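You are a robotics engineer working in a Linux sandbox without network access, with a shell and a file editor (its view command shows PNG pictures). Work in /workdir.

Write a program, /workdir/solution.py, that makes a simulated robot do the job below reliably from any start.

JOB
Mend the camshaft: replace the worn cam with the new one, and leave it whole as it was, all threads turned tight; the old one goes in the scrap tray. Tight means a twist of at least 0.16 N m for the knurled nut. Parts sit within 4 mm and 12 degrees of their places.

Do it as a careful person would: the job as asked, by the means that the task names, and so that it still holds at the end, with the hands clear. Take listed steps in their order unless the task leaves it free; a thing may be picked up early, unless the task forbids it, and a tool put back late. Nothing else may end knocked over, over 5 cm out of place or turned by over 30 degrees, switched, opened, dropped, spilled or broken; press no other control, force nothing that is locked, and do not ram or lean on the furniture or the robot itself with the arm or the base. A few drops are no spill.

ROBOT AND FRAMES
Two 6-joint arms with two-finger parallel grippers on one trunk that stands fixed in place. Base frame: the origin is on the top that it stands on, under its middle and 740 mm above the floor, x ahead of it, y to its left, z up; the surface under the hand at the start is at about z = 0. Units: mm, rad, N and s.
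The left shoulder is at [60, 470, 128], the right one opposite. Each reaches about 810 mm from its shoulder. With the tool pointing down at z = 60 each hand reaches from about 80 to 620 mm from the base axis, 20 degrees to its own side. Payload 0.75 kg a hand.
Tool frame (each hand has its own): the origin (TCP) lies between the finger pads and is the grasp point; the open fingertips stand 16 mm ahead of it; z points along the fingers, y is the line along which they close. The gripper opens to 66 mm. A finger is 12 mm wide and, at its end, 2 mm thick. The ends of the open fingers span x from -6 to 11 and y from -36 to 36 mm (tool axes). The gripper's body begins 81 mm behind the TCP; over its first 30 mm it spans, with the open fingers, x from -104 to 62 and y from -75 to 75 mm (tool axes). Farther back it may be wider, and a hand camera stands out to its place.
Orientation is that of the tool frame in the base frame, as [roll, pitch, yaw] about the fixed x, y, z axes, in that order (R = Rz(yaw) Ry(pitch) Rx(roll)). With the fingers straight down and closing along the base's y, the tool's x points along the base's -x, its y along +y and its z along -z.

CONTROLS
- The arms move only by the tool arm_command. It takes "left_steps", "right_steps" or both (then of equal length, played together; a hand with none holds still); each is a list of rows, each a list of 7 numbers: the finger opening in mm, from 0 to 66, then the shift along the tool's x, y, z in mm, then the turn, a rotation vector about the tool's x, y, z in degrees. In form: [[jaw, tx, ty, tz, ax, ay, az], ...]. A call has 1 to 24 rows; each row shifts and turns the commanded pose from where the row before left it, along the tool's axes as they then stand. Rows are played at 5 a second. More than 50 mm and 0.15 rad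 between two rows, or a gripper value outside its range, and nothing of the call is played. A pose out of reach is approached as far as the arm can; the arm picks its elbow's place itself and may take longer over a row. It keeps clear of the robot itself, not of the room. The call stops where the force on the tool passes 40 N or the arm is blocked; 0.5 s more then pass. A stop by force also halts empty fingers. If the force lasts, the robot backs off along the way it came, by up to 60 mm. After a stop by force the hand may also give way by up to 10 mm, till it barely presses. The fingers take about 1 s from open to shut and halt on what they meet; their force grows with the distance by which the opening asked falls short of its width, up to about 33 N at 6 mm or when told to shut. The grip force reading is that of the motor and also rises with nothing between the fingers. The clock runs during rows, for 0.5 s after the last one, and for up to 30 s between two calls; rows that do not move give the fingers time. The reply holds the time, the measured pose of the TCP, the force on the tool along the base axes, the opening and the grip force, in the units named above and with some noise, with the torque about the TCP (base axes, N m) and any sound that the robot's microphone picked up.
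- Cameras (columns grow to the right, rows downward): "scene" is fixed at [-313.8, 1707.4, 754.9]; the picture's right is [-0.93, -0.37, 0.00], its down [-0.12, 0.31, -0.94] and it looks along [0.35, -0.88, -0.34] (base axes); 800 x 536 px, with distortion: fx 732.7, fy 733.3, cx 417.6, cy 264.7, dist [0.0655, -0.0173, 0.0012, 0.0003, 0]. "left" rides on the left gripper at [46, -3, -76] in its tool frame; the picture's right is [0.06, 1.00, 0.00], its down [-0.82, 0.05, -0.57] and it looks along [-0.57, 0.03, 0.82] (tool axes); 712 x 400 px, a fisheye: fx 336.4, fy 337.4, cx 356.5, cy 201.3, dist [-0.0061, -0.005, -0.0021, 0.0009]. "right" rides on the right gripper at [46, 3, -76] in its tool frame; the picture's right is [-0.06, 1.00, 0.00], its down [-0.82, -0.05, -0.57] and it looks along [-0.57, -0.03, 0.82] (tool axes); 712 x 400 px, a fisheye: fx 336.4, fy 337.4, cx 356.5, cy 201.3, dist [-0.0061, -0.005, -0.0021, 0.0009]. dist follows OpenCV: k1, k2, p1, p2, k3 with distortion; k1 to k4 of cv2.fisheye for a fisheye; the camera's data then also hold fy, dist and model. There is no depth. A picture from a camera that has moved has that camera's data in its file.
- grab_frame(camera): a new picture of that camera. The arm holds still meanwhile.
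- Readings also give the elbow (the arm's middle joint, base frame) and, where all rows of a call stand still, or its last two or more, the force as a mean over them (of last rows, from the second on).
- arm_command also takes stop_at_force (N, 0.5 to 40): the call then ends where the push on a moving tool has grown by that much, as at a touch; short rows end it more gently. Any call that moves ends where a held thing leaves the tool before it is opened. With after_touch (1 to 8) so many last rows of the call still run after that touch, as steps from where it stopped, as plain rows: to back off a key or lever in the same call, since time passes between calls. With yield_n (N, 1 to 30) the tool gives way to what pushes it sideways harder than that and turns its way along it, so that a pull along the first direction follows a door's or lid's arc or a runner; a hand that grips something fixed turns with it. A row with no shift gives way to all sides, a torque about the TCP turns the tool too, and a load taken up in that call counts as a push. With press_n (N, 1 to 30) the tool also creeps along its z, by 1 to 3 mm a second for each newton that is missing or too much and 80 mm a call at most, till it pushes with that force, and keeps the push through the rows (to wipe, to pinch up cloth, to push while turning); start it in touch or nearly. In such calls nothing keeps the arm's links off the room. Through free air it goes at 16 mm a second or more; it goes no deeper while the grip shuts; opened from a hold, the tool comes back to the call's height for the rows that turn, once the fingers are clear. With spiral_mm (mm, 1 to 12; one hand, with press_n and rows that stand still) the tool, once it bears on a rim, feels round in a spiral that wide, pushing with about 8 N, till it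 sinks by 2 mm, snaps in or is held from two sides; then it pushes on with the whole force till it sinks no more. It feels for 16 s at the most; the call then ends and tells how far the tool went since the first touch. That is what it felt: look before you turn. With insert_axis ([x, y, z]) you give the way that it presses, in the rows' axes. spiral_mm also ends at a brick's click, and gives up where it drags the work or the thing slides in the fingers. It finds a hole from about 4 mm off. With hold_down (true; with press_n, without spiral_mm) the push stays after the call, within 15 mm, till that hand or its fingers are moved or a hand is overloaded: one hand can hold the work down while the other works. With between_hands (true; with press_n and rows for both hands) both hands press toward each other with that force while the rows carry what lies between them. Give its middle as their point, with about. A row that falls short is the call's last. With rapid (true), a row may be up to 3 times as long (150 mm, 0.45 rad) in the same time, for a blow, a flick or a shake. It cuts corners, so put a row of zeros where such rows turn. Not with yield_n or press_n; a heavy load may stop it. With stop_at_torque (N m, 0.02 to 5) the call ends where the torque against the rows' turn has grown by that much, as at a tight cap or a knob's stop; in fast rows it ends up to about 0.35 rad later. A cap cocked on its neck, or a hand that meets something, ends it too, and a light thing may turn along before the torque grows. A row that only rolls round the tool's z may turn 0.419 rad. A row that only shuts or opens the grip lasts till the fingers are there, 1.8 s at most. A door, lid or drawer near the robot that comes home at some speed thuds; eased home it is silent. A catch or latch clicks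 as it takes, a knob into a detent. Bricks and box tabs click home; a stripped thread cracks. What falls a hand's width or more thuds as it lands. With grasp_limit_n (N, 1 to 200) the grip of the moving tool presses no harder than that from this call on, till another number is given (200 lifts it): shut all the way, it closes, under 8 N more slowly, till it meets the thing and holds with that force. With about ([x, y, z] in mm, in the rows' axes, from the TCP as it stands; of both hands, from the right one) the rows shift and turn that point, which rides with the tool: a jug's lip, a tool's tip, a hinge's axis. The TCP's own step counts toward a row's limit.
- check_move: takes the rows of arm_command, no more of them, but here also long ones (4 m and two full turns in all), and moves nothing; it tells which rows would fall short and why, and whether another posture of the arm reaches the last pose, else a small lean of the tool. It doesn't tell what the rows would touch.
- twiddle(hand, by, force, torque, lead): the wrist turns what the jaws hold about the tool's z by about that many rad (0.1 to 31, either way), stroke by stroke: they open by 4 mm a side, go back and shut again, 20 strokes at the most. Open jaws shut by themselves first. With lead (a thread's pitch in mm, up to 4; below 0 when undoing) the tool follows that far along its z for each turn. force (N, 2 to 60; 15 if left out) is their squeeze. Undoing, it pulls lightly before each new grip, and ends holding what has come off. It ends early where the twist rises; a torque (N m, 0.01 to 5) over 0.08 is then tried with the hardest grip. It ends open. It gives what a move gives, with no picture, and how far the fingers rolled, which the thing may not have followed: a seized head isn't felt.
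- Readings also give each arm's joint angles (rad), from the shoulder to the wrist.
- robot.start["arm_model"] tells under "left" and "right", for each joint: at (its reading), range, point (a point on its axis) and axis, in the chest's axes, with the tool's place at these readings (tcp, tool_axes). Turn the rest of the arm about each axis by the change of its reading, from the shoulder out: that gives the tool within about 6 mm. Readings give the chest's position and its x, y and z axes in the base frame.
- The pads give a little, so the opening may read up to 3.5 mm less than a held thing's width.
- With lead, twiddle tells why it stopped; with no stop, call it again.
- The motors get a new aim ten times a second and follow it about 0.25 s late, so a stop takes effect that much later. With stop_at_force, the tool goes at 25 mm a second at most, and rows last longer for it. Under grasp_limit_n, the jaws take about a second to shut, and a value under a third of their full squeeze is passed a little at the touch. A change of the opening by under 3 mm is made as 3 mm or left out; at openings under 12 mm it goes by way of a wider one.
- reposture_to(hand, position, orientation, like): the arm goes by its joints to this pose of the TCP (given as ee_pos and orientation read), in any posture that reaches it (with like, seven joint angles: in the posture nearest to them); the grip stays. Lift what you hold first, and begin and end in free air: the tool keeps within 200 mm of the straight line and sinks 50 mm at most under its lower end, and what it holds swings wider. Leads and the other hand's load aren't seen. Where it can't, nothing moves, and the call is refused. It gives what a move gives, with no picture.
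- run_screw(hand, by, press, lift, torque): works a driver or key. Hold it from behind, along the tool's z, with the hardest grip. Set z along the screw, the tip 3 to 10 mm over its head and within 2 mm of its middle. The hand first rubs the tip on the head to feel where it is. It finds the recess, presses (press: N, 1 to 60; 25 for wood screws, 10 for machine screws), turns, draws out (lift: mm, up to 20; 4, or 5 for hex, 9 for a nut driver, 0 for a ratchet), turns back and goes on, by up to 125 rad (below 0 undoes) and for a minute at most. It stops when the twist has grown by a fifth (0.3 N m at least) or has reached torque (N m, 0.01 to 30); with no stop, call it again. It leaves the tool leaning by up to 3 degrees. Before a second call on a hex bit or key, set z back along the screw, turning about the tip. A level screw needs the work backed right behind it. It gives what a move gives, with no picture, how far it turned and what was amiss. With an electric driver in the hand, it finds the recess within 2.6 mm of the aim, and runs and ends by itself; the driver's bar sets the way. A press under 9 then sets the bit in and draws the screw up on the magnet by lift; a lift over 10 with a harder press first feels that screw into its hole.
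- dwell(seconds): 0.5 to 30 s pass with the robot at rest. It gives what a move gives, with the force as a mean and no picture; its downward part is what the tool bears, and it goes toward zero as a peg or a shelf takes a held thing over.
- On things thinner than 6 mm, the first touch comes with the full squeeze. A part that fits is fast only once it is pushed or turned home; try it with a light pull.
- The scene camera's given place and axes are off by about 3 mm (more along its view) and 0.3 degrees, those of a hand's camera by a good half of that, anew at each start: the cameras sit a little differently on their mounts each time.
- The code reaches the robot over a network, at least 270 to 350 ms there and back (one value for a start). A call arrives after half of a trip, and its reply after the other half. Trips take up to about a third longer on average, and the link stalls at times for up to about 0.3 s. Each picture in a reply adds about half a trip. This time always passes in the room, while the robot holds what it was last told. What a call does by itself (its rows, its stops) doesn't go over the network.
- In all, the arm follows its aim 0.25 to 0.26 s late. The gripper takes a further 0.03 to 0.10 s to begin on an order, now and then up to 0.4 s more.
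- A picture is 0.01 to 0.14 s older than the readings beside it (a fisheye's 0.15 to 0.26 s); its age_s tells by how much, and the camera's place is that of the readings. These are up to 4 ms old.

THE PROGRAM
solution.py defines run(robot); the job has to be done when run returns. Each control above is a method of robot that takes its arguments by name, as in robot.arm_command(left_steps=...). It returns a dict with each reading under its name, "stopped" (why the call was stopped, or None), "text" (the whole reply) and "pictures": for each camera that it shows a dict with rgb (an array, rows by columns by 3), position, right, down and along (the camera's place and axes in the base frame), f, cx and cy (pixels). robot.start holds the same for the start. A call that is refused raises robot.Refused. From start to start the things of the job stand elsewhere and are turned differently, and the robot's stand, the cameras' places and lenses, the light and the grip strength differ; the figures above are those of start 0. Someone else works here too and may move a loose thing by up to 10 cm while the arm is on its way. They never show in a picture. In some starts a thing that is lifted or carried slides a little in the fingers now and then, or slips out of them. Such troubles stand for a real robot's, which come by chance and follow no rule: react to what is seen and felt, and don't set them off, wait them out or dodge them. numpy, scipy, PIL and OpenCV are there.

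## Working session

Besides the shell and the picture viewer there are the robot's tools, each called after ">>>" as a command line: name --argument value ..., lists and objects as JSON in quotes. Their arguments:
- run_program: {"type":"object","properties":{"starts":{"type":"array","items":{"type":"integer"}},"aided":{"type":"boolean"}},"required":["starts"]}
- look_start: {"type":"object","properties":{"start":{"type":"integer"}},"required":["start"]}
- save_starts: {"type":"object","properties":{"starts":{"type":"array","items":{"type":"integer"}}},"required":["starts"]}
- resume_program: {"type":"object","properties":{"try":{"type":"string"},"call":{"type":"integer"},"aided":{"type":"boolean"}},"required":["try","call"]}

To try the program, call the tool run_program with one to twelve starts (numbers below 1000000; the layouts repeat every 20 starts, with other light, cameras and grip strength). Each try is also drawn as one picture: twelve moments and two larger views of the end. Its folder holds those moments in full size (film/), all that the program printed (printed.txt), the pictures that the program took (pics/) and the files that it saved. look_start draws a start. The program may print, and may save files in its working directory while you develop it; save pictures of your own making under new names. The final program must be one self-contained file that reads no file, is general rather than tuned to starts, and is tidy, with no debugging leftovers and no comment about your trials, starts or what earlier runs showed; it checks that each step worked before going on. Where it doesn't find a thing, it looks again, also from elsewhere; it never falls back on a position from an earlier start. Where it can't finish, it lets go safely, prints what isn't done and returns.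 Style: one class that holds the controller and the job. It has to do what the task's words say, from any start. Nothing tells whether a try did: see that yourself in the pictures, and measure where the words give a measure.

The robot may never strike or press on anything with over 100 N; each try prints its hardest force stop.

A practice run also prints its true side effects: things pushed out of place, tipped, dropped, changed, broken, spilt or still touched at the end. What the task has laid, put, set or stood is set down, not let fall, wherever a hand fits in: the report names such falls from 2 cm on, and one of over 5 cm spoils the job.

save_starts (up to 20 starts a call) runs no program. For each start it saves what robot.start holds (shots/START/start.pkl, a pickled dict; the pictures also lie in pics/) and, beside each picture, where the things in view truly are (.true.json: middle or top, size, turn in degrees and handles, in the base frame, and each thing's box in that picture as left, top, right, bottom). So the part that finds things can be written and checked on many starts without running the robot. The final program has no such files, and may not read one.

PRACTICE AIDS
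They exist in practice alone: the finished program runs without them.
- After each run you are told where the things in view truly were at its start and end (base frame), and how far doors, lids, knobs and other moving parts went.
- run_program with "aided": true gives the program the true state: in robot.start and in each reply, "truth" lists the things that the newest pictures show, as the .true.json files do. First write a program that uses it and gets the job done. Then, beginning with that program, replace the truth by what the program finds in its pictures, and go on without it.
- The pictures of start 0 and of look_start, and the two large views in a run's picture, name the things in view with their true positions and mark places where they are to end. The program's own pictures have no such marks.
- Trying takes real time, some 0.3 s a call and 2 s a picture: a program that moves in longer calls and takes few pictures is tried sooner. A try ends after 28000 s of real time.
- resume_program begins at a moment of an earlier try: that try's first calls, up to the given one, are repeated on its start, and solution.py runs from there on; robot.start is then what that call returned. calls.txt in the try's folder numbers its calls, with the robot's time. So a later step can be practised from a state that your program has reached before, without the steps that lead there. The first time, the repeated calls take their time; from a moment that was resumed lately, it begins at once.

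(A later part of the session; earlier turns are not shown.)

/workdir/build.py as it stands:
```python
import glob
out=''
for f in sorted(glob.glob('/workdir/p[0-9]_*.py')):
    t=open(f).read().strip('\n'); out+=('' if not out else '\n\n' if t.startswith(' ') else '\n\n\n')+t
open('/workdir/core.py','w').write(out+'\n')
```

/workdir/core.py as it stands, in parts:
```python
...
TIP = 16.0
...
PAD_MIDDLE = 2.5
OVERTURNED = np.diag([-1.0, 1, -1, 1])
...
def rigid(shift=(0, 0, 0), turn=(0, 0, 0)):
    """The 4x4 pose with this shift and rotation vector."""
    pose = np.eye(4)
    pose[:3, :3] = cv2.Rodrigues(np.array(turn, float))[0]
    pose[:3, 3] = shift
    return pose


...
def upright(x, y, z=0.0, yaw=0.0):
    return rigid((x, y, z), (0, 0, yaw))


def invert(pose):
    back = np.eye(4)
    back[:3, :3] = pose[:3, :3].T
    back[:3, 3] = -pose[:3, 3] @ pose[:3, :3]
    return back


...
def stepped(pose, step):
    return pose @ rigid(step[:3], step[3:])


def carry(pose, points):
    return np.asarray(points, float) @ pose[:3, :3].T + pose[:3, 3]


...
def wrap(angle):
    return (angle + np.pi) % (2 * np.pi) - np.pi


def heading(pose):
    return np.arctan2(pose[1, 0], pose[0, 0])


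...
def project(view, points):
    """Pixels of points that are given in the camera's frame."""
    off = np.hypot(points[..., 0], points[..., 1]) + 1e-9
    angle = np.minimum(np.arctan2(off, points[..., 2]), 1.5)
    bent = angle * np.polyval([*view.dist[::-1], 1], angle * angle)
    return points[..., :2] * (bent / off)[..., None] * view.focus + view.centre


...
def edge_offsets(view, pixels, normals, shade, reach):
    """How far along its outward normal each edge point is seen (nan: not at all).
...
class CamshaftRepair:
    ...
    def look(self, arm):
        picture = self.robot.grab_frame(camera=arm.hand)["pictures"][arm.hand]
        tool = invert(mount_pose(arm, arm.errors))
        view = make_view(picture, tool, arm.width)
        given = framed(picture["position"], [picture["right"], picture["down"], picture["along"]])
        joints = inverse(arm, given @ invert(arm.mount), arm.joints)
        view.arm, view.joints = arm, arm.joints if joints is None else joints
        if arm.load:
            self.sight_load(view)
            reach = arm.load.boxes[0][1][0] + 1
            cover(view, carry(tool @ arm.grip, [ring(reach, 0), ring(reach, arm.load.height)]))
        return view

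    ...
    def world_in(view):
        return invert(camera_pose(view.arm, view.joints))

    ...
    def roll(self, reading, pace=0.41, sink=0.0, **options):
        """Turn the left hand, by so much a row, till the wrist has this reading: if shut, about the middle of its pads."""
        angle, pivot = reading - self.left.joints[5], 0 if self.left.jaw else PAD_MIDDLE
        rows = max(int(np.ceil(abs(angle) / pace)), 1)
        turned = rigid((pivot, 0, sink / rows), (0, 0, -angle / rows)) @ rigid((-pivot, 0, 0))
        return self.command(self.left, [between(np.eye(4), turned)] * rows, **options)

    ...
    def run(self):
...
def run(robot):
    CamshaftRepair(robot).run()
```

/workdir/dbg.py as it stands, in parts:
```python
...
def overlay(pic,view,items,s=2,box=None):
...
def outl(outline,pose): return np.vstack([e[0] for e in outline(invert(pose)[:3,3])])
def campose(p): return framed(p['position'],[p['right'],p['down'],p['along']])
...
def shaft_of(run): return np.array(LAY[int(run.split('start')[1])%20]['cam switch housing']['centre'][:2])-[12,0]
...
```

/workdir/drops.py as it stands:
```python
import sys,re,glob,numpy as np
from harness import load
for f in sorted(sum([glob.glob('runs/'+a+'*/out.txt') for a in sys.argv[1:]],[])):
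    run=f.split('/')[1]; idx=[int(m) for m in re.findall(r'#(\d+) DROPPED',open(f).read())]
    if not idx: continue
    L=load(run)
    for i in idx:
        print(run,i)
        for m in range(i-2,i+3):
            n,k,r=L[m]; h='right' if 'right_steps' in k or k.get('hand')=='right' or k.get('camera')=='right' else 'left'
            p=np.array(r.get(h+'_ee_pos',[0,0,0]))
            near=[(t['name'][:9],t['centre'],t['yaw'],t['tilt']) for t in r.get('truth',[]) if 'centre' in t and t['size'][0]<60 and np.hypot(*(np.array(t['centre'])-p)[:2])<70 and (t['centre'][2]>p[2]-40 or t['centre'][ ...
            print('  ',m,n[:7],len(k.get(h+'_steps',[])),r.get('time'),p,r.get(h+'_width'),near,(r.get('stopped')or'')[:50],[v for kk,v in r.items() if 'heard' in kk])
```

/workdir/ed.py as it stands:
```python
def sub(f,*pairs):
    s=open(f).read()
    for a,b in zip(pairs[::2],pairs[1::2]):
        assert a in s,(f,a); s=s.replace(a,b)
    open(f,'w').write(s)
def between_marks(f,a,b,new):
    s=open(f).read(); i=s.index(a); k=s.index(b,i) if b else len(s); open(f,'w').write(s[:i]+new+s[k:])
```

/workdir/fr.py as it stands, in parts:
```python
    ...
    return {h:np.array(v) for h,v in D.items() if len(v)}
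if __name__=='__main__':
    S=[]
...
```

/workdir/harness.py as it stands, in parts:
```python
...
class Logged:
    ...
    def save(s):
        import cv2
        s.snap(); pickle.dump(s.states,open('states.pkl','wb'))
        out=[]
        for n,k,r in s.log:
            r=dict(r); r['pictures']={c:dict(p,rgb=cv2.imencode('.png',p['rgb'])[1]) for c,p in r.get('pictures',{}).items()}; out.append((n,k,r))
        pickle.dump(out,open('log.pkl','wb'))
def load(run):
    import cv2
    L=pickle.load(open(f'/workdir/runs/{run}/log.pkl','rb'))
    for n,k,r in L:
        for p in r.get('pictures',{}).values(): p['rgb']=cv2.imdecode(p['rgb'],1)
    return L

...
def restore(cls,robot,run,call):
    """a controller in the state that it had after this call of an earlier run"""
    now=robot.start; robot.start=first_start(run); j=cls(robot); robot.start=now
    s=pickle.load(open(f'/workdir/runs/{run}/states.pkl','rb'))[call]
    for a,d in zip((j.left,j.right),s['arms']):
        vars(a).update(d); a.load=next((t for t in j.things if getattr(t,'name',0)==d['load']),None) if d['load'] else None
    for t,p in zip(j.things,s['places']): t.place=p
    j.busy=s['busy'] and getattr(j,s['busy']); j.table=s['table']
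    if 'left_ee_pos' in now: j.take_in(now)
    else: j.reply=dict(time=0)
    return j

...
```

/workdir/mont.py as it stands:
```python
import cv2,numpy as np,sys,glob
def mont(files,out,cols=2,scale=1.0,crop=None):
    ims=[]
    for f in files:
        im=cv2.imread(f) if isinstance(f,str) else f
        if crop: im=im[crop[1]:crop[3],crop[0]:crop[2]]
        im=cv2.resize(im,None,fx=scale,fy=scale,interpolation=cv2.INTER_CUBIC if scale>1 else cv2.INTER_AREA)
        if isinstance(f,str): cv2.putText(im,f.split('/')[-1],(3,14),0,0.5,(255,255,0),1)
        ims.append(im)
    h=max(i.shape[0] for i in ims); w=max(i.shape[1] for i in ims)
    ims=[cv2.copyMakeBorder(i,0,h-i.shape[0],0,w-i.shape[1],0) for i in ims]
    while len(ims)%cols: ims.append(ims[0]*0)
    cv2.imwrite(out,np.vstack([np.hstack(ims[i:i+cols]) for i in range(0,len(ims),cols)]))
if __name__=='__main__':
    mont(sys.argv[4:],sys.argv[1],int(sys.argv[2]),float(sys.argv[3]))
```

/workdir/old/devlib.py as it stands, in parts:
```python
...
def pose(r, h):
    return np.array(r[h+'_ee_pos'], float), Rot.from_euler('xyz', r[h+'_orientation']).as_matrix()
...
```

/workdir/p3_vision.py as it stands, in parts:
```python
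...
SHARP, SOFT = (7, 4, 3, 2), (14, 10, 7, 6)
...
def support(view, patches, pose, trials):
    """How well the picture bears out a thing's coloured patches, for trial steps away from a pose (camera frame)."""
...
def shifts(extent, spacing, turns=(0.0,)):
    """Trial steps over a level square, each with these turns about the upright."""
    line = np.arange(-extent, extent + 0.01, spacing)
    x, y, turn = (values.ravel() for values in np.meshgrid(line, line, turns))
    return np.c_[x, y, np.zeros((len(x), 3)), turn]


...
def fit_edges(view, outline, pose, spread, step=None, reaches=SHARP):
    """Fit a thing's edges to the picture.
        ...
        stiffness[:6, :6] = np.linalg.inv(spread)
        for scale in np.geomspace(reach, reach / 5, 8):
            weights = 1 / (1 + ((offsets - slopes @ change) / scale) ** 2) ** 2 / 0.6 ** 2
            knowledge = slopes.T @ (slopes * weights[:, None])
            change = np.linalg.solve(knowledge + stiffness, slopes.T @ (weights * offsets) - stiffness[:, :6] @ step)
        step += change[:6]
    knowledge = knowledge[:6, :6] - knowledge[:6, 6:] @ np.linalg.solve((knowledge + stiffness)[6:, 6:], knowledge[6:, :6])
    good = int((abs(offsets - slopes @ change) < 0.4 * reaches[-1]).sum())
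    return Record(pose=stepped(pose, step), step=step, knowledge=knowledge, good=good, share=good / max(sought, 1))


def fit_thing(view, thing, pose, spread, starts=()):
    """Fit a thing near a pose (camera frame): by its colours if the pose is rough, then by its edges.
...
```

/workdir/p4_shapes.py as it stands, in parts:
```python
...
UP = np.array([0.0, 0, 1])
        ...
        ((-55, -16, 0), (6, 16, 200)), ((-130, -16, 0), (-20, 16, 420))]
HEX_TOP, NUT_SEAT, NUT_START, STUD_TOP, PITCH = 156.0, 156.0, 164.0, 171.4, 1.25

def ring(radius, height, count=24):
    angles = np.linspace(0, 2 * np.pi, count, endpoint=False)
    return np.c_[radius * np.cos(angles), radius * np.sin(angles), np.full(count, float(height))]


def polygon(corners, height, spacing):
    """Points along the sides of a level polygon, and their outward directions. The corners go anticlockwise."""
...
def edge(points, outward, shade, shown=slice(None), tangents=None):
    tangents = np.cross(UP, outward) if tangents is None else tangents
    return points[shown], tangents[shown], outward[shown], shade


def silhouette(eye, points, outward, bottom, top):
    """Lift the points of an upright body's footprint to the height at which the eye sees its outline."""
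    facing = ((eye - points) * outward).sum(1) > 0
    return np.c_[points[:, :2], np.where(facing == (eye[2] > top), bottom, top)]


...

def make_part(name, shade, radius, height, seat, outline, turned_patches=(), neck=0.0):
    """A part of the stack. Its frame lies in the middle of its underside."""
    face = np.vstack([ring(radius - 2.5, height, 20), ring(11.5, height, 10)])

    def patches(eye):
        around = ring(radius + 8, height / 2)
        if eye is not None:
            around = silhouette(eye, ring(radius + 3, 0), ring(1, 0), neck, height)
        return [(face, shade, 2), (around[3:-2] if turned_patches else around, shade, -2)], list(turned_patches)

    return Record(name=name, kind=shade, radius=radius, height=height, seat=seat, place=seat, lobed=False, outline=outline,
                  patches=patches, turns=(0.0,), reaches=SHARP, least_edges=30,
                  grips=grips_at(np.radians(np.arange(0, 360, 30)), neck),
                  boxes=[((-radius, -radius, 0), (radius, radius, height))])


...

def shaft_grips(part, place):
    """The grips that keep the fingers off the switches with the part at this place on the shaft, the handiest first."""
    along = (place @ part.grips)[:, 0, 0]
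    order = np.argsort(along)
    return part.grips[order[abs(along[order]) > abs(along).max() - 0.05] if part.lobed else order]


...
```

```bash
cd /workdir && python3 drops.py 031 | cut -c1-220; echo; tail -32 runs/031_start39/out.txt | cut -c1-190
```

```text
031_start38 257
   255 arm_com 4 502.1 [206.9 285.3  15.7] 65.9 [('cam space', [209.0, 287.0, 5.0], 119.0, 0)]  []
   256 arm_com 1 503.7 [206.4 287.2  15.7] 31.0 [('cam space', [208.0, 289.0, 5.0], 119.0, 0)]  []
   257 arm_com 5 506.1 [207.3 285.8  54.5] 0.0 [('cam space', [206.0, 292.0, 5.0], 115.0, 0)] stopped in row 5 (left hand): the held thing left  []
   258 repostu 0 507.1 [207.7 285.3  54.4] 0.0 [('cam space', [206.0, 292.0, 5.0], 115.0, 0)]  []
   259 arm_com 1 508.9 [207.3 285.2  54.3] 65.9 [('cam space', [206.0, 292.0, 5.0], 115.0, 0)]  []
031_start40 282
   280 arm_com 1 554.6 [173.6 258.3  17.8] 32.9 [('knurled n', [170.0, 256.0, 9.0], 158.0, 0)]  []
   281 arm_com 6 556.7 [172.2 258.4  57.9] 32.9 [('knurled n', [170.0, 256.0, 49.0], 158.0, 0)]  []
   282 arm_com 6 558.9 [171.1 257.7 127.9] 0.0 [('knurled n', [141.0, 237.0, 17.0], 110.0, 90)] stopped in row 4 (left hand): the held thing left  []
   283 repostu 0 559.9 [171.2 257.3 127.9] 0.0 [('knurled n', [141.0, 237.0, 17.0], 110.0, 90)]  []
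   284 arm_com 1 561.8 [171.5 256.8 127.7] 65.8 [('knurled n', [141.0, 237.0, 17.0], 110.0, 90)]  []

#268         travel left (-47 181 99.8 -90) -> None [ 0.2 -0.7  0.4][-0.  -0.1  0. ]
#271         sight views nut (-47 163 -0.7 -90) 30 -> True  fit 78 0.85 [-0.  -0.9 -2.3][-0.2  0.1  0.1](-48 163 -3.0 -90)
#271         slide left (-48 161 42.5 -90) 120 -> True [ 1.4 -1.7 -0.2][-0.1 -0.1 -0.1] F[2 0 2]
#272         slide left (-48 161 17.5 -90) 50 -> True [-0.3 -0.8 -0.2][-0.1  0.1 -0.3] F[-1 -1  3]
#273         grasp left nut (2 0 20.5 0) -> True w 33.1
#274         slide left (-48 161 57.5 -90) -> True [ 0.8 -1.5  0.6][ 0.3 -0.  -0.2] F[ 0  0 -6]
#275 556s     put_on nut
#275 556s       face_shaft (2 0 205.5 0)
#275         travel left (2 0 205.5 0) -> None [ 0.1 -1.4  4.3][-0.6  0.2 -0. ]
#278           sight_load view -> None [ 1.4  0.3 19.7][-0.   0.5 -0. ] fit 50 0.54 [1.1 0.3 0.8][0.  0.5 0. ]
#278         sight_housing view -> True  fit 86 0.91 [-0.3 -0.1  0.1][ 0.  -0.   0.1]
#278       move_load left (0 0 156.0 0) 175.4 -> -1.8 [ 0.3 -0.9 -1.8][0.2 0.2 0.1] F[ 3 -9  2]
#279         move_load left (0 0 156.0 0) 163.4 25 False -> 4.1 [ 0.2 -0.9  4.1][-0.8 -0.   0.1] F[ 1 -5  9]
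#279       thread_on (0 0 156.0 0) 171.4 -> True q6 1.28 T -0.02 (1 -1 187.2 0)
#280       release left -> None 
#281 567s     leave_shaft 
#281       slide left (1 -0 206.0 0) 100 -> True [ 0.1 -0.3  0.4][-0.3  0.  -0. ] F[ 0  0 -4]
#282 568s   reach_down_shaft nut
#282 568s     face_shaft (-22 0 220.5 0)
#282       travel left (-22 0 220.5 0) -> None [-0.8 -0.8  0.3][-0.  -0.1 -0.4]
#284       sight_housing view -> True  fit 130 0.89 [ 0.2 -0.2  0.2][ 0.  -0.  -0.1]
#284     slide left (2 0 210.5 0) -> True [-1.6 -0.6  1.9][ 0.2  0.2 -0.2] F[-1  0  2]
#285     slide left (2 0 198.5 0) 100 -> True [-1.1 -1.   0.4][ 0.1  0.  -0.2] F[ 2 -4  2]
#286     slide left (2 0 184.5 0) 40 False -> True [-0.6  0.3 -1. ][0.2 0.  0.1] F[ 1 -3  2]
#287 575s   do_up_nut 
Stopped: the nut could not be gripped. Not done: tighten the nut.
#298 591s let_go 
#298   set_jaw left 66.0 -> None w 65.5
#299 593s   leave_shaft 
#299     slide left (-0 2 206.0 87) 100 -> True [ 0.2 -0.   0.6][0.1 0.1 0. ] F[ 0 -1 -4]
#300 594s   retire left
#300     travel left (75 380 330.9 -29) -> None [ 1.8 -0.7  0.2][0.3 0.3 0.1]
```

```bash
cd /workdir && python3 - <<'E'
from harness import load
L=load('031_start39')
for m in range(275,292):
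    n,k,r=L[m]
    t=[(t['centre'],t['yaw'],t['tilt']) for t in r.get('truth',[]) if 'nut' in t['name']]
    print(m,n[:7],len(k.get('left_steps',[])),k.get('left_steps',[[0]])[0][0],r.get('time'),r.get('left_ee_pos'),r.get('left_width'),r.get('left_contact_force'),t,[v for kk,v in r.items() if 'heard' in kk or 'sound' in kk])
E
ls runs/031_start39/pics | tail -8; grep -h "thread_on (0 0 156" -B2 runs/03*/out.txt runs/024*/out.txt | grep -v "^--" | cut -c1-140 | awk 'NR%3!=1'
```

```text
275 arm_com 6 0.0 558.2 [136.7, 241.1, 169.6] 33.1 [0.3, -1.1, -5.0] [([144.0, 255.0, 161.0], 122.0, 0)] []
276 arm_com 14 0.0 562.0 [189.3, 79.2, 200.5] 33.1 [-1.5, 7.1, -3.2] [([193.0, 89.0, 193.0], -148.0, 1)] []
277 grab_fr 0 0 None None None None [([194.0, 90.0, 193.0], -148.0, 1)] []
278 arm_com 3 0.0 564.0 [188.2, 79.3, 192.7] 33.1 [3.2, -9.3, 2.2] [([192.0, 90.0, 185.0], -148.0, 0)] []
279 arm_com 4 0.0 565.7 [188.0, 79.6, 186.8] 33.1 [1.2, -4.9, 8.6] [([192.0, 90.0, 179.0], -148.0, 1)] []
280 arm_com 1 46.0 567.0 [187.7, 80.3, 185.8] 46.1 [1.2, -3.5, 1.8] [([75.0, 3.0, 14.0], 33.0, 162)] ['thud']
281 arm_com 3 46.0 568.4 [187.6, 80.0, 205.1] 46.1 [0.3, 0.3, -3.7] [([67.0, 0.0, 9.0], -7.0, 180)] []
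282 arm_com 3 66.0 569.9 [164.4, 79.6, 219.6] 65.9 [0.7, -1.8, -3.8] [([67.0, 0.0, 9.0], -7.0, 180)] []
283 grab_fr 0 0 None None None None [([67.0, 0.0, 9.0], -7.0, 180)] []
284 arm_com 4 66.0 572.0 [191.0, 79.8, 208.1] 65.9 [-1.4, 0.1, 2.2] [([67.0, 0.0, 9.0], -7.0, 180)] []
285 arm_com 3 44.0 573.5 [190.5, 79.3, 197.6] 43.9 [2.0, -4.0, 2.5] [([67.0, 0.0, 9.0], -7.0, 180)] []
286 arm_com 4 44.0 575.2 [190.0, 80.6, 185.0] 43.9 [0.6, -2.8, 1.6] [([67.0, 0.0, 9.0], -7.0, 180)] []
287 arm_com 1 48.0 576.7 [189.9, 80.7, 184.8] 47.9 [0.6, 0.1, -0.2] [([67.0, 0.0, 9.0], -7.0, 180)] []
288 arm_com 4 48.0 578.3 [189.3, 80.9, 183.0] 47.9 [0.6, -2.7, 1.3] [([67.0, 0.0, 9.0], -7.0, 180)] []
289 arm_com 3 48.0 579.7 [188.0, 82.5, 184.0] 47.9 [2.8, -7.5, -0.2] [([67.0, 0.0, 9.0], -7.0, 180)] []
290 arm_com 1 0.0 581.4 [187.6, 83.9, 184.1] 7.2 [3.6, -8.4, 1.0] [([67.0, 0.0, 9.0], -7.0, 180)] []
291 arm_com 1 48.0 582.8 [187.2, 84.3, 184.2] 47.5 [0.6, -3.5, -0.6] [([67.0, 0.0, 9.0], -7.0, 180)] []
304_left.json
304_left.png
314_left.json
314_left.png
321_left.json
321_left.png
328_left.json
328_left.png
#283         move_load left (0 0 156.0 0) 163.4 25 False -> -0.9 [ 0.6  0.1 -0.9][-0.1 -0.1  0. ] F[  9 -16   4]
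#283       thread_on (0 0 156.0 0) 171.4 -> True q6 1.01 T 0.01 (3 0 180.0 -0)
#299         move_load left (0 0 156.0 0) 163.4 25 False -> 6.3 [-1.6 -0.1  6.3][-0.8 -0.3 -0.2] F[ 0 -6 10]
#299       thread_on (0 0 156.0 0) 171.4 -> True q6 1.37 T -0.06 (3 -0 179.7 0)
#279         move_load left (0 0 156.0 0) 163.4 25 False -> -1.1 [ 0.8 -0.4 -1.1][-0.2 -0.3  0.1] F[ 1 -4  2]
#279       thread_on (0 0 156.0 0) 171.4 -> True q6 1.02 T -0.02 (3 -1 179.9 0)
#290         move_load left (0 0 156.0 0) 163.4 25 False -> 5.5 [-2.2 -1.7  5.5][-0.5 -0.3 -0.1] F[ 3 -7  8]
#290       thread_on (0 0 156.0 0) 171.4 -> True q6 0.98 T 0.01 (4 -0 179.0 -0)
#275         move_load left (0 0 156.0 0) 163.4 25 False -> 5.5 [0.2 1.4 5.5][-0.6 -0.2  0.1] F[ 2 -4 10]
#275       thread_on (0 0 156.0 0) 171.4 -> True q6 1.01 T 0.0 (4 0 181.9 -0)
#316         move_load left (0 0 156.0 0) 163.4 25 False -> 1.1 [0.3 0.4 1.1][ 0.   0.  -0.1] F[ 1 -3  2]
#316       thread_on (0 0 156.0 0) 171.4 -> True q6 1.20 T 0.02 (2 -0 182.9 -0)
#279         move_load left (0 0 156.0 0) 163.4 25 False -> 4.1 [ 0.2 -0.9  4.1][-0.8 -0.   0.1] F[ 1 -5  9]
#279       thread_on (0 0 156.0 0) 171.4 -> True q6 1.28 T -0.02 (1 -1 187.2 0)
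#290         move_load left (0 0 156.0 0) 163.4 25 False -> -0.8 [ 0.7 -0.2 -0.8][ 0.  -0.2  0.1] F[  2 -11   5]
#290       thread_on (0 0 156.0 0) 171.4 -> True q6 1.36 T 0.07 (3 -0 180.9 0)
#300         move_load left (0 0 156.0 0) 163.4 25 False -> -0.2 [ 0.3  0.2 -0.2][-0.1 -0.1 -0.1] F[ 2 -5  5]
#300       thread_on (0 0 156.0 0) 171.4 -> True q6 1.35 T 0.03 (2 -0 181.4 -0)
#300         move_load left (0 0 156.0 0) 163.4 25 False -> 0.6 [0.2 0.  0.6][-0.2  0.   0.3] F[ 1 -3  2]
#300       thread_on (0 0 156.0 0) 171.4 -> True q6 1.26 T 0.01 (4 -0 182.0 -0)
#288         move_load left (0 0 156.0 0) 163.4 25 False -> 1.8 [0.1 0.2 1.8][-0.2 -0.1  0.1] F[  5 -14   3]
#288       thread_on (0 0 156.0 0) 171.4 -> True q6 1.19 T 0.0 (3 0 183.8 -0)
#291         move_load left (0 0 156.0 0) 163.4 25 False -> 2.0 [0.3 0.4 2. ][ 0.  -0.2 -0. ] F[ 1 -1  2]
#291       thread_on (0 0 156.0 0) 171.4 -> True q6 1.26 T 0.01 (4 0 185.1 0)
#293         move_load left (0 0 156.0 0) 163.4 25 False -> -0.6 [ 0.6  0.6 -0.6][0.2 0.1 0.1] F[  5 -16   4]
#293       thread_on (0 0 156.0 0) 171.4 -> True q6 1.19 T -0.02 (6 0 180.9 -0)
#302         move_load left (0 0 156.0 0) 163.4 25 False -> -0.4 [ 1.1 -0.2 -0.4][-0.1 -0.   0. ] F[ 2 -5  5]
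#302       thread_on (0 0 156.0 0) 171.4 -> True q6 1.37 T 0.03 (3 -0 180.4 -0)
#285         move_load left (0 0 156.0 0) 163.4 25 False -> 6.3 [ 0.  -1.   6.3][-0.4 -0.1 -0.2] F[ 2 -3  9]
#285       thread_on (0 0 156.0 0) 171.4 -> True q6 0.97 T 0.07 (7 0 179.8 -0)
#286         move_load left (0 0 156.0 0) 163.4 25 False -> 6.2 [-1.  -1.4  6.2][-1.  -0.2 -0. ] F[ 0 -2 11]
#286       thread_on (0 0 156.0 0) 171.4 -> True q6 1.10 T 0.01 (3 -0 182.1 -0)
#273         move_load left (0 0 156.0 0) 163.4 25 False -> 6.1 [-0.8 -0.2  6.1][-0.7 -0.2 -0. ] F[ 1 -4 10]
#273       thread_on (0 0 156.0 0) 171.4 -> True q6 1.05 T -0.01 (3 -0 180.0 -0)
#278         move_load left (0 0 156.0 0) 163.4 25 False -> 0.7 [ 1.2 -0.1  0.7][-0.2 -0.1 -0.1] F[0 0 2]
#278       thread_on (0 0 156.0 0) 171.4 -> True q6 1.22 T 0.02 (3 0 182.8 -0)
```

```bash
cd /workdir && cat > crops.py <<'E'
import sys
from dbg import *
from harness import load
def crops(run,name,first,last,size=70,scale=3,pred=lambda t:True):
    L=load(run); out=[]
    for m in range(first,min(last,len(L))):
        n,k,r=L[m]
        if n!='grab_frame': continue
        p=r['pictures'][k['camera']]
        for t in r.get('truth',[]):
            if name in t['name'] and 'centre' in t and pred(t):
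                v=Record(dist=np.array(p['dist']),focus=np.array([p['f'],p['fy']]),centre=np.array([p['cx'],p['cy']]))
                c=carry(invert(campose(p)),t['centre']); u=project(v,c); s=int(size*336/np.linalg.norm(c)/2)+8
                if 0<u[0]<712 and 0<u[1]<400:
                    im=cv2.getRectSubPix(p['rgb'][...,::-1].copy(),(2*s,2*s),tuple(map(float,u)))
                    im=cv2.resize(im,(240,240),interpolation=cv2.INTER_CUBIC); cv2.putText(im,'%s %d d%d'%(run[-2:],m,np.linalg.norm(c)),(2,12),0,0.45,(255,255,0)); out.append(im)
    return out
if __name__=='__main__':
    e=lambda t:t['tilt']>45
    a=crops('031_start40','nut',283,600,90,pred=e); b=crops('024_start23','spacer',256,700,90,pred=e); c=crops('025_start26','nut',0,100,90,pred=e); d=crops('031_start39','nut',281,300,90)
    print(len(a),len(b),len(c),len(d))
    mont(a[::max(len(a)//6,1)][:6]+c[:5]+d[:1]+b[::max(len(b)//12,1)][:12],'v/crops.png',6)
E
python3 crops.py; python3 - <<'E'
from harness import load
import numpy as np
s=load('031_start39')[0][2]; print(np.round(s['arm_model']['left']['range'],2)); print(s['arm_model']['left']['point'],s['arm_model']['left']['tcp'])
r=load('031_start39')[280][2]; print([k for k in r if not k.startswith(('left','right'))])
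E
```

```text
102 23 5 0
[[-3.05  3.05]
 [-1.82  1.22]
 [ 0.    0.  ]
 [ 0.03  3.11]
 [-3.05  3.05]
 [-1.83  2.2 ]
 [-3.05  3.05]]
[[60.0, 470.0, -48.0], [60.0, 470.0, 0.0], [60.0, 470.0, 0.0], [126.2, 391.5, 288.1], [246.4, 248.9, 360.3], [306.5, 177.5, 396.4], [305.4, 178.7, 291.7]] [304.6, 179.8, 196.7]
['stopped', 'text', 'time', 'chest position', 'chest axes', 'heard', 'truth', 'pictures']
```

View /workdir/v/crops.png

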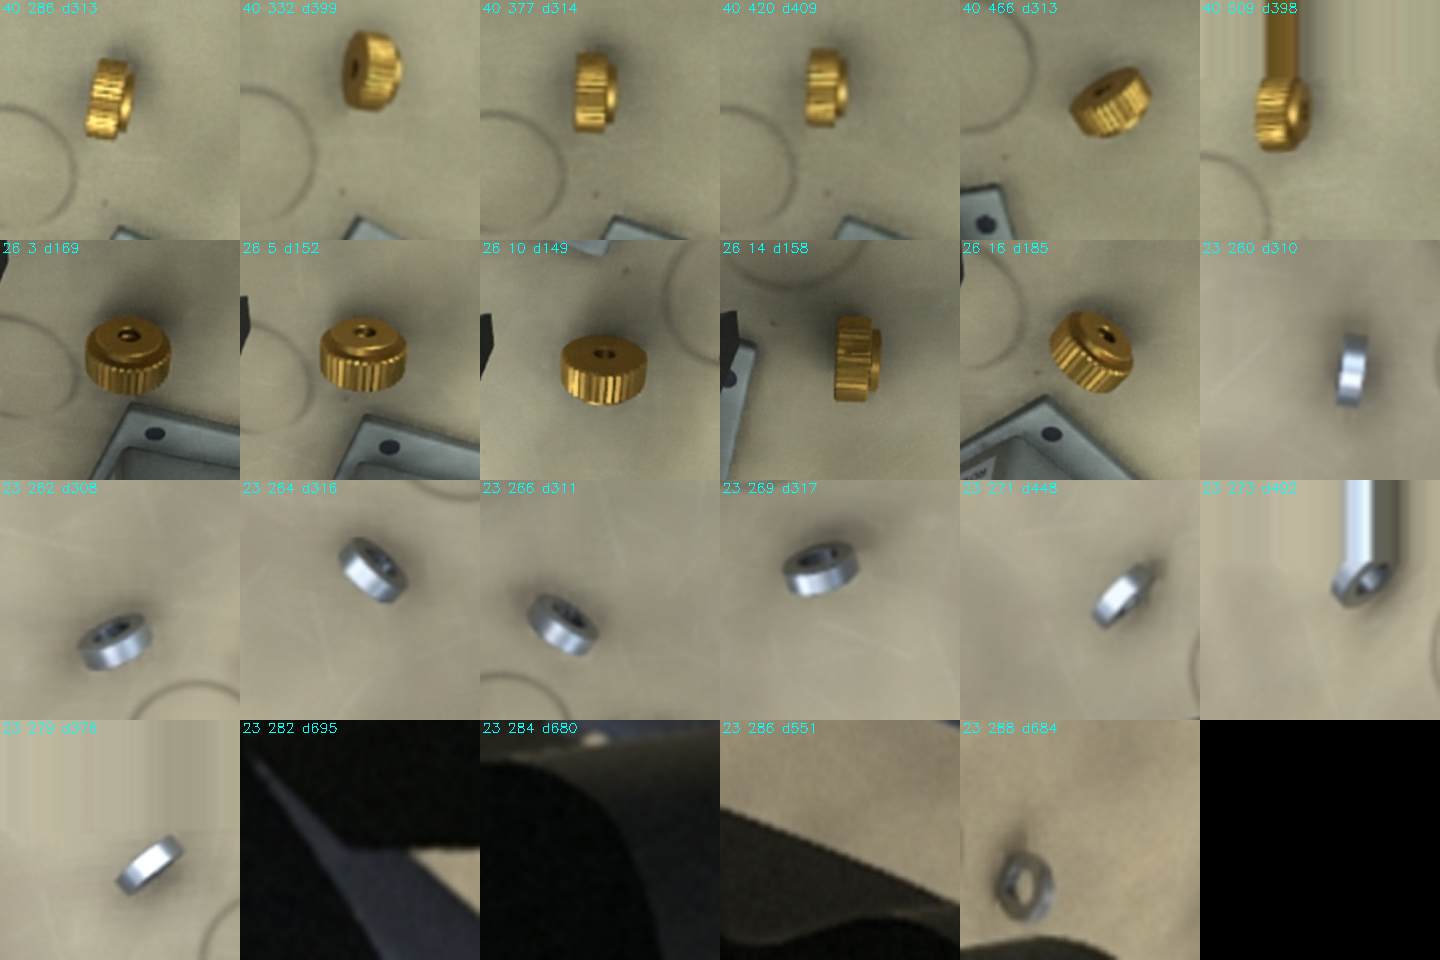

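```bash
cd /workdir && mkdir -p old/c3 && cp p[0-9]_*.py old/c3/ && python3 - <<'E'
from ed import *
between_marks('p4_shapes.py','def make_part(','def shaft_grips(','''def make_part(name, shade, seat, outline, body, marks, turned_patches=()):
    """A part of the stack. Its frame lies in the middle of its underside.

    `outline` lists its edges as they show while it lies face up. The `body` is its footprint (points and outward directions)
    with the heights between which it has that. `marks` are the edges on its upper and on its lower face.
    """
    rim, out, neck, height = body
    radius = rim[:, 1].max()
    face = np.vstack([ring(radius - 2.5, height, 20), ring(11.5, height, 10)])

    def patches(eye):
        around = ring(radius + 8, height / 2)
        if eye is not None:
            around = silhouette(eye, ring(radius + 3, 0), ring(1, 0), neck, height)
        return [(face, shade, 2), (around[3:-2] if turned_patches else around, shade, -2)], list(turned_patches)

    def any_outline(eye):
        facing = ((eye - rim) * out).sum(1) > 0
        flanks = np.flatnonzero(facing != np.roll(facing, 1)).repeat(5)
        flank_points = rim[flanks] + np.resize(np.linspace(neck + 1, height - 1, 5), len(flanks))[:, None] * UP
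        kind = "any" if shade == "steel" else shade
        return [edge(silhouette(eye, rim, out, neck, height), out, kind),
                edge(flank_points, out[flanks], kind, tangents=np.tile(UP, (len(flanks), 1))), *marks[int(eye[2] < height)]]

    part = Record(name=name, kind=shade, radius=radius, neck=neck, height=height, seat=seat, place=seat, outline=outline,
                  any_outline=any_outline, patches=patches, reaches=SHARP, least_edges=30, lobed=bool(turned_patches),
                  hull=np.vstack([rim + neck * UP, rim + height * UP, ring(12, 0)]), tumbled=False,
                  boxes=[((-radius, -radius, 0), (rim[:, 0].max(), radius, height))])
    part.turns = np.radians(np.arange(0, 360, 6) if part.lobed else [0])
    part.lies = [resting(part, rigid(turn=(0, pitch, 0))) for pitch in (0, np.pi / 2, np.pi)]
    part.grips = grips_on(part, np.eye(4), [0])
    return part


def make_nut():
    def outline(eye):
        return [edge(silhouette(eye, ring(16.9, 0, 72), ring(1, 0, 72), 3.2, 16.5), ring(1, 0, 72), "any"), *top]

    top, collar = [circle(5.2, 17, 20)], [circle(5.2, 0, 20), circle(12.8, 0, 40)]
    return make_part("nut", "golden", upright(0, 0, NUT_SEAT), outline, (ring(17, 0, 72), ring(1, 0, 72), 3.5, 17), (top, collar))


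def make_spacer(name, seat):
    """While a spacer lies flat, its sides mirror whatever is round it, so only the edges of its face count."""
    faces = [[circle(15.65, height, 60), circle(8.8, height, 30)] for height in (10, 0)]
    spacer = make_part(name, "steel", upright(0, 0, seat), lambda eye: faces[0], (ring(16, 0, 48), ring(1, 0, 48), 0, 10), faces)
    del spacer.lies[2]
    return spacer


def make_cam(name, shade, seat, dial):
    """A cam whose lobe, along its x, belongs at this angle on the dial."""
    corners = ring(1, 0, 72)[:, :2] * np.interp(abs(wrap(np.arange(72) * np.pi / 36)), np.radians([20, 35]), [31, 23])[:, None]
    rim, out = polygon(corners, 0, 9)
    bore, bore_out = polygon(ring(8.5, 0, 6)[:, :2], 11, 1.5)
    arrow, arrow_out = polygon(np.array([[29, 0], [12.8, 6], [12.8, -6]]), 11, 1.7)

    def outline(eye):
        side_hidden = ((eye - rim) * out).sum(1) < 0
        return [edge(silhouette(eye, rim, out, 0, 11), out, shade, side_hidden | (np.linalg.norm(eye) > 230)),
                edge(bore, -bore_out, shade, ((eye - bore) * bore_out).sum(1) > 0), edge(arrow, -arrow_out, shade)]

    lobe = np.array([[x, y, 11] for x in (23, 27) for y in (-9, -5.5, 5.5, 9)], float)
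    mark = np.array([[15.5, -2.5, 11], [15.5, 2.5, 11], [19, 0, 11], [22, 0, 11]])
    faces = [edge(bore, -bore_out, "any"), edge(arrow, -arrow_out, shade)], [edge(bore * [1, 1, 0], -bore_out, "any")]
    cam = make_part(name, shade, upright(0, 0, seat, np.radians(180 + dial)), outline, (rim, out, 0, 11), faces,
                    [(lobe, shade, 1), (mark, shade, -1)])
    # On edge, a cam stands on its lobe or has rolled till the lobe's corner stops it.
    cam.lies += [resting(cam, cam.lies[1] @ upright(0, 0, 0, roll)) for roll in np.radians([62, -62])]
    return cam


def middle(part, place):
    return carry(place, (0, 0, part.height / 2))


def underside(part, place):
    return carry(place, part.hull)[:, 2].min()


def face_up(place):
    return place[2, 2] > 0.7


def resting(part, place):
    """The part turned as at this place, but with its middle over the origin and resting on the table."""
    return rigid((*-middle(part, place)[:2], -underside(part, place))) @ place


def grips_on(part, place, tilts):
    """The tool's poses, in the part's frame, for holding it across a level diameter where it lies.

    The hand is tilted about that diameter by each of the given angles, in the positive ones with its camera on top.
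    """
    flat, grips = abs(place[2, 2]) > 0.7, []
    if not flat:
        yaws = np.arctan2(place[1, 2], place[0, 2]) + np.array([0, np.pi])
    else:
        yaws = heading(place) + np.radians([0, 30, -30, 180, 150, -150] if part.lobed else np.arange(0, 360, 30))
    for tilt, yaw in itertools.product(tilts, yaws):
        frame, depth = upright(*middle(part, place), yaw), 5 if flat else 8
        if flat:
            frame[2, 3] = underside(part, place) + part.neck * face_up(place) + 1.5 + 5 * (np.cos(tilt) + abs(np.sin(tilt)))
        across = carry(invert(frame) @ place, part.hull)[:, 1]
        grips.append(frame @ rigid((0, (across.min() + across.max()) / 2, 0), (0, tilt, 0))
                     @ OVERTURNED @ rigid((-PAD_MIDDLE, 0, depth - TIP)))
    return invert(place) @ grips


def span(part, grip):
    """How wide the part is between the fingers."""
    return np.ptp(part.hull @ grip[:3, 1])


def tipped(part, place, grip):
    """How the part lies after a quarter turn that brings a tilted hand over to the other side."""
    axis = np.cross(UP, (place @ grip)[:3, 2])
    return resting(part, rigid(turn=axis / np.linalg.norm(axis) * np.pi / 2) @ place)


def tipping_grips(part, place):
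    """The grips by which a quarter turn lays the part face up, or else stands it on edge, a cam on its lobe."""
    grips = grips_on(part, place, TIPPING)
    after = np.array([tipped(part, place, grip)[2] for grip in grips])
    return grips[(after[:, 2] > place[2, 2] + 0.5) & ((after[:, 2] > 0.5) | (after[:, 0] < -0.95) | (not part.lobed))]


''')
sub('p4_shapes.py','''def silhouette(''','''def circle(radius, height, count):
    return edge(ring(radius, height, count), ring(1, 0, count), "any")


def silhouette(''',
'''HEX_TOP, NUT_SEAT''','''# The tilts, a quarter turn apart, to which a hand can go with its fingertips on the table.
TIPPING = np.radians([39, -51])
HEX_TOP, NUT_SEAT''')
open('p3_vision.py','a').write('''

def spread_about(pose, sizes):
    """The covariance, in a pose's own axes, of errors of these sizes along and about the axes of its frame."""
    axes = np.kron(np.eye(2), pose[:3, :3])
    return axes.T @ np.diag(sizes) ** 2 @ axes


def bands(part, eye):
    """Patches just inside and just outside the outline that a part has from this eye."""
    points, tangents, outward, _ = map(np.vstack, zip(*part.any_outline(eye)[:2]))
    aside = np.cross(tangents, eye - points)
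    aside *= (2 * np.sign((aside * outward).sum(1)) / np.linalg.norm(aside, axis=1))[:, None]
    return [(points - aside, part.kind, 1), (points + aside, part.kind, -1)]


def fit_lie(views, worlds, part, lie, spot):
    """Fit a part that lies in a certain way near a spot to several views. `worlds` are the spot's frame in each camera."""
    best, steps = (-np.inf, None), shifts(14, 2)
    for yaw in np.radians(np.arange(0, 360, 10) if part.lobed or abs(lie[2, 2]) < 0.9 else [0]):
        place = upright(*spot, yaw) @ lie
        trials = steps @ np.kron(np.eye(2), place[:3, :3])
        scores = sum(support(view, bands(part, invert(world @ place)[:3, 3]), world @ place, trials)
                     for view, world in zip(views, worlds))
        best = max(best, (scores.max(), stepped(place, trials[np.argmax(scores)])), key=lambda pair: pair[0])
    place = best[1]
    spread = spread_about(place, [2.5, 2.5, 3, 0.04, 0.04, 0.12])
    fits = [fit_edges(view, part.any_outline, world @ place, spread) for view, world in zip(views, worlds)]
    good, sought = sum(fit.good for fit in fits), sum(fit.sought for fit in fits)
    return Record(place=stepped(place, np.mean([fit.step for fit in fits], axis=0)), good=good, share=good / max(sought, 1),
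                  score=good - 2 * (sought - good), colour=best[0] / len(views))
''')
sub('p3_vision.py','good=good, share=good / max(sought, 1))\n\n\ndef fit_thing','good=good, sought=sought, share=good / max(sought, 1))\n\n\ndef fit_thing')
E
python3 build.py; cat > t6.py <<'E'
# lie estimator on logged pictures, spot from truth (with noise)
import sys,time
from dbg import *
from harness import load,restore
def views_of(run,name,first,last,pred,maxd=340,step=1):
    L=load(run); S=pickle.load(open(f'runs/{run}/states.pkl','rb')); out=[]
    class R:
        start=L[0][2]
    for m in range(first,min(last,len(L))):
        n,k,r=L[m]
        if n!='grab_frame' or m-1 not in S: continue
        p=r['pictures'][k['camera']]
        ts=[t for t in r.get('truth',[]) if name in t['name'] and 'centre' in t and pred(t) and np.linalg.norm(np.array(t['centre'])-p['position'])<maxd]
        if not ts: continue
        out.append((m,k,r,ts[0]))
    for m,k,r,t in out[::step]:
        j=restore(CamshaftRepair,R,run,m-1); arm=getattr(j,k['camera'])
        if arm.load: continue
        j.robot=Record(grab_frame=lambda camera:r); v=j.look(arm)
        h=[x for x in r['truth'] if x['name']=='blue cam']; sh=shaft_of(run) if not h else np.array(h[0]['centre'][:2])+[4,0]
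        yield m,j,v,r['pictures'][k['camera']],t,np.array(t['centre'],float)-[*sh,0]
def test(run,name,attr,first,last,pred,maxd=340,step=1,floor=0,show=None):
    rng=np.random.default_rng(0)
    for m,j,v,p,t,c in views_of(run,name,first,last,pred,maxd,step):
        part=attr(j); w=j.world_in(v); eye=invert(w)[:3,3]; t0=time.time()
        spot=(*(c[:2]+rng.uniform(-6,6,2)),floor)
        F=[fit_lie([v],[w],part,l,spot) for l in part.lies]; b=max(F,key=lambda f:f.score)
        print(run[-2:],m,'d%3d ob%2d'%(np.linalg.norm(eye-c),np.degrees(np.arccos((eye-c)[2]/np.linalg.norm(eye-c)))),'tilt',t['tilt'],'->',F.index(b),' '.join('%4d(%.2f %.2f)'%(f.score,f.share,f.colour) for f in F),np.round(middle(part,b.place)-c,0),np.round(b.place[:3,2],1),'%.1fs'%(time.time()-t0))
        if show is not None: show.append(cv2.resize(overlay(p,v,[(w@b.place,outl(part.any_outline,w@b.place),(0,0,255))],3,(w@b.place,110,110)),(240,240)))
if __name__=='__main__':
    e=lambda t:t['tilt']>45; f=lambda t:t['tilt']<45 and t['centre'][2]<20
    test('031_start40','nut',lambda j:j.nut,283,600,e,step=5)
    test('024_start23','spacer',lambda j:j.upper_parts[1],256,700,e)
    test('031_start33','nut',lambda j:j.nut,0,600,f,step=2)
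    test('031_start33','spacer',lambda j:j.upper_parts[1],0,600,f,step=2)
    test('031_start33','yellow',lambda j:j.upper_parts[0],0,600,f,step=2)
E
python3 t6.py
```

```text
Traceback (most recent call last):
  File "/workdir/t6.py", line 32, in <module>
    test('031_start40','nut',lambda j:j.nut,283,600,e,step=5)
    ~~~~^^^^^^^^^^^^^^^^^^^^^^^^^^^^^^^^^^^^^^^^^^^^^^^^^^^^^
  File "/workdir/t6.py", line 28, in test
    print(run[-2:],m,'d%3d ob%2d'%(np.linalg.norm(eye-c),np.degrees(np.arccos((eye-c)[2]/np.linalg.norm(eye-c)))),'tilt',t['tilt'],'->',F.index(b),' '.join('%4d(%.2f %.2f)'%(f.score,f.share,f.colour) for f in F),np.round(middle(part,b.place)-c,0),np.round(b.place[:3,2],1),'%.1fs'%(time.time()-t0))
                                                                                                                                        ~~~~~~~^^^
ValueError: The truth value of an array with more than one element is ambiguous. Use a.any() or a.all()
```

```bash
cd /workdir && sed -i 's/F.index(b)/np.argmax([f.score for f in F])/' t6.py && python3 t6.py
```

```text
40 286 d313 ob22 tilt 90 -> 1 -123(0.26 0.47)  -60(0.47 0.71) -176(0.25 0.47) [-2. -0.  2.] [0.9 0.4 0.1] 0.1s
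40 315 d315 ob23 tilt 90 -> 1  -84(0.39 0.53)   18(0.73 0.89) -134(0.35 0.53) [ 1. -0. -2.] [-0.9 -0.4 -0. ] 0.1s
40 345 d313 ob22 tilt 90 -> 1 -120(0.27 0.47)  -18(0.61 0.75) -155(0.30 0.45) [-0.  1.  1.] [-0.9 -0.3  0. ] 0.1s
40 375 d175 ob23 tilt 90 -> 1 -129(0.25 0.52)  -48(0.51 0.90) -173(0.26 0.52) [2. 2. 3.] [-0.9 -0.4 -0. ] 0.1s
40 386 d310 ob21 tilt 90 -> 1  -81(0.40 0.54)   34(0.75 0.86) -146(0.32 0.52) [-0.  0. -1.] [-0.9 -0.3  0. ] 0.1s
40 415 d314 ob22 tilt 90 -> 1 -102(0.33 0.55)   36(0.78 0.83) -122(0.38 0.53) [ 1.  0. -3.] [-0.9 -0.4 -0. ] 0.1s
40 436 d312 ob21 tilt 90 -> 1 -102(0.33 0.49)   10(0.69 0.89) -134(0.35 0.55) [-0. -1. -2.] [-0.9 -0.3 -0. ] 0.1s
40 466 d314 ob22 tilt 90 -> 1  -93(0.36 0.52)  -59(0.53 0.88) -125(0.37 0.53) [-3. -1. -2.] [0.9 0.4 0. ] 0.1s
40 496 d315 ob22 tilt 90 -> 1 -117(0.28 0.45)  -12(0.63 0.74) -176(0.25 0.46) [1. 1. 0.] [-0.9 -0.4 -0. ] 0.1s
40 526 d175 ob24 tilt 90 -> 1 -111(0.30 0.53)  -86(0.46 0.86) -176(0.25 0.50) [ 0. -1. -1.] [0.9 0.3 0. ] 0.1s
40 537 d310 ob21 tilt 90 -> 1  -99(0.34 0.54)   34(0.75 0.87) -149(0.32 0.51) [-0.  0. -1.] [-0.9 -0.3  0. ] 0.1s
23 260 d310 ob21 tilt 90 -> 1 -200(0.22 0.39)   79(0.84 0.76) [-0.  0. -1.] [-0.9  0.5 -0. ] 0.1s
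23 262 d310 ob21 tilt 90 -> 1 -143(0.34 0.41)   52(0.78 0.60) [ 0. -1. -3.] [-0.9  0.5  0. ] 0.1s
23 264 d313 ob22 tilt 90 -> 1 -155(0.32 0.38)   43(0.76 0.61) [-2.  1. -4.] [-0.9  0.5 -0. ] 0.1s
23 266 d311 ob21 tilt 90 -> 1 -152(0.32 0.39)   52(0.78 0.62) [ 1.  0. -2.] [-0.9  0.5  0. ] 0.1s
23 269 d312 ob22 tilt 90 -> 1 -131(0.37 0.41)   34(0.74 0.64) [-1.  2. -3.] [ 0.9 -0.5  0. ] 0.1s
33 142 d324 ob28 tilt 0 -> 0    0(0.00 0.00)    0(0.00 0.00)    0(0.00 0.00) [-12. -17.  -0.] [0. 0. 1.] 0.1s
33 157 d276 ob53 tilt 0 -> 0   39(0.79 0.82) -173(0.26 0.59)  -38(0.58 0.83) [-0. -3. -2.] [0. 0. 1.] 0.1s
33 186 d278 ob53 tilt 0 -> 0   12(0.71 0.87)  -63(0.46 0.59)  -17(0.63 0.93) [-2.  0. -1.] [0. 0. 1.] 0.1s
33 202 d218 ob41 tilt 0 -> 0   25(0.80 0.57)  -12(0.60 0.57)  -15(0.61 0.59) [ 0.  2. -2.] [ 0. -0.  1.] 0.1s
33 219 d173 ob14 tilt 0 -> 2    0(0.00 0.15)  -16(0.00 0.21)    3(1.00 0.16) [-3. -2. -1.] [-0.  0. -1.] 0.1s
33 237 d216 ob40 tilt 0 -> 0   33(0.77 0.97)  -30(0.57 0.91)  -56(0.54 0.97) [ 0. -0. -2.] [ 0. -0.  1.] 0.1s
33 254 d168 ob11 tilt 0 -> 0   18(0.89 0.38)  -50(0.36 0.31)    3(0.69 0.38) [-0.  2. -2.] [-0. -0.  1.] 0.1s
33 202 d180 ob20 tilt 0 -> 0   79(0.84 1.00) -203(0.21 0.65) [ 0.  1. -5.] [0. 0. 1.] 0.1s
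33 237 d181 ob20 tilt 0 -> 0   58(0.80 1.00) -188(0.24 0.63) [-1.  1. -3.] [ 0. -0.  1.] 0.1s
33 101 d319 ob24 tilt 0 -> 0    0(0.00 0.00)    0(0.00 0.00)    0(0.00 0.00)    0(0.00 0.00)    0(0.00 0.00) [-12. -17.  -0.] [0. 0. 1.] 0.5s
33 114 d310 ob21 tilt 0 -> 0    0(0.00 0.00)    0(0.00 0.00)    0(0.00 0.00)    0(0.00 0.00)    0(0.00 0.00) [-20. -20.  -0.] [0. 0. 1.] 0.5s
33 129 d319 ob24 tilt 0 -> 0    0(0.00 0.00)    0(0.00 0.00)    0(0.00 0.00)    0(0.00 0.00)    0(0.00 0.00) [-10.  -9.  -0.] [0. 0. 1.] 0.5s
33 142 d310 ob21 tilt 0 -> 0    0(0.00 0.00)    0(0.00 0.00)    0(0.00 0.00)    0(0.00 0.00)    0(0.00 0.00) [-13. -11.  -0.] [0. 0. 1.] 0.5s
33 157 d222 ob41 tilt 0 -> 2   76(0.86 1.00) -205(0.18 0.42)   91(0.95 1.00) -187(0.22 0.44) -163(0.20 0.45) [ 3. -5. -3.] [ 0.  0. -1.] 0.5s
33 186 d228 ob42 tilt 0 -> 2   73(0.85 0.99) -187(0.13 0.40)   82(0.92 0.99) -103(0.37 0.49) -139(0.34 0.50) [ 2. -2. -3.] [ 0.  0. -1.] 0.5s
33 202 d238 ob45 tilt 0 -> 2   56(0.80 0.95) -202(0.19 0.24)   59(0.84 0.93) -214(0.16 0.26) -169(0.18 0.27) [ 2. -2. -2.] [ 0.  0. -1.] 0.6s
33 219 d209 ob35 tilt 0 -> 2   48(0.91 0.59) -152(0.16 0.47)   51(0.92 0.59)  -21(0.54 0.45)  -15(0.58 0.45) [ 1. -4. -2.] [-0.  0. -1.] 0.5s
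33 237 d263 ob50 tilt 0 -> 0   45(0.89 0.55) -141(0.22 0.33)   44(0.89 0.55)  -53(0.38 0.32)  -53(0.38 0.32) [ 1. -3. -1.] [-0. -0.  1.] 0.5s
33 254 d179 ob20 tilt 0 -> 0   62(0.81 1.00) -206(0.14 0.44)   56(0.83 1.00) -151(0.23 0.45) -193(0.21 0.47) [ 2. -3. -2.] [-0. -0.  1.] 0.5s
```

```bash
cd /workdir && cat > t7.py <<'E'
from t6 import *
import core
def hits(v,p,part,pose,size=100,s=3):
    items=[]
    for pts,tan,out,shade in part.any_outline(invert(pose)[:3,3]):
        px=project(v,carry(pose,pts)); n=(project(v,carry(pose,pts+0.1*tan))-px)[:,::-1]*[1,-1]
        n*=np.sign(((project(v,carry(pose,pts+0.1*out))-px)*n).sum(1))[:,None]; n/=np.linalg.norm(n,axis=1)[:,None]+1e-12
        o=edge_offsets(v,px,n,shade,2); ok=abs(o)<0.9
        items+=[(pose,pts[ok],(0,255,0)),(pose,pts[~ok],(0,0,255))]
    return cv2.resize(overlay(p,v,items,s,(pose@rigid((0,0,part.height/2)),size,size)),(300,300))
if __name__=='__main__':
    ims=[]
    for run,name,attr,ms,pred in [('031_start40','nut',lambda j:j.nut,(286,375,526,466),lambda t:t['tilt']>45),('031_start33','yellow',lambda j:j.upper_parts[0],(157,202,254),lambda t:True),('031_start33','nut',lambda j:j.nut,(237,157,202),lambda t:True)]:
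      for mm in ms:
        for m,j,v,p,t,c in views_of(run,name,mm,mm+1,pred):
            part=attr(j); w=j.world_in(v); F=[fit_lie([v],[w],part,l,(*c[:2],0)) for l in part.lies]; b=F[1 if t['tilt']>45 else 0]
            d=np.linalg.norm((w@b.place)[:3,3]); ims.append(hits(v,p,part,w@b.place,int(17000/d*(1.4 if part.lobed else 1)),5))
    mont(ims,'v/hits.png',5)
E
python3 t7.py
```

```text
(no output)
```

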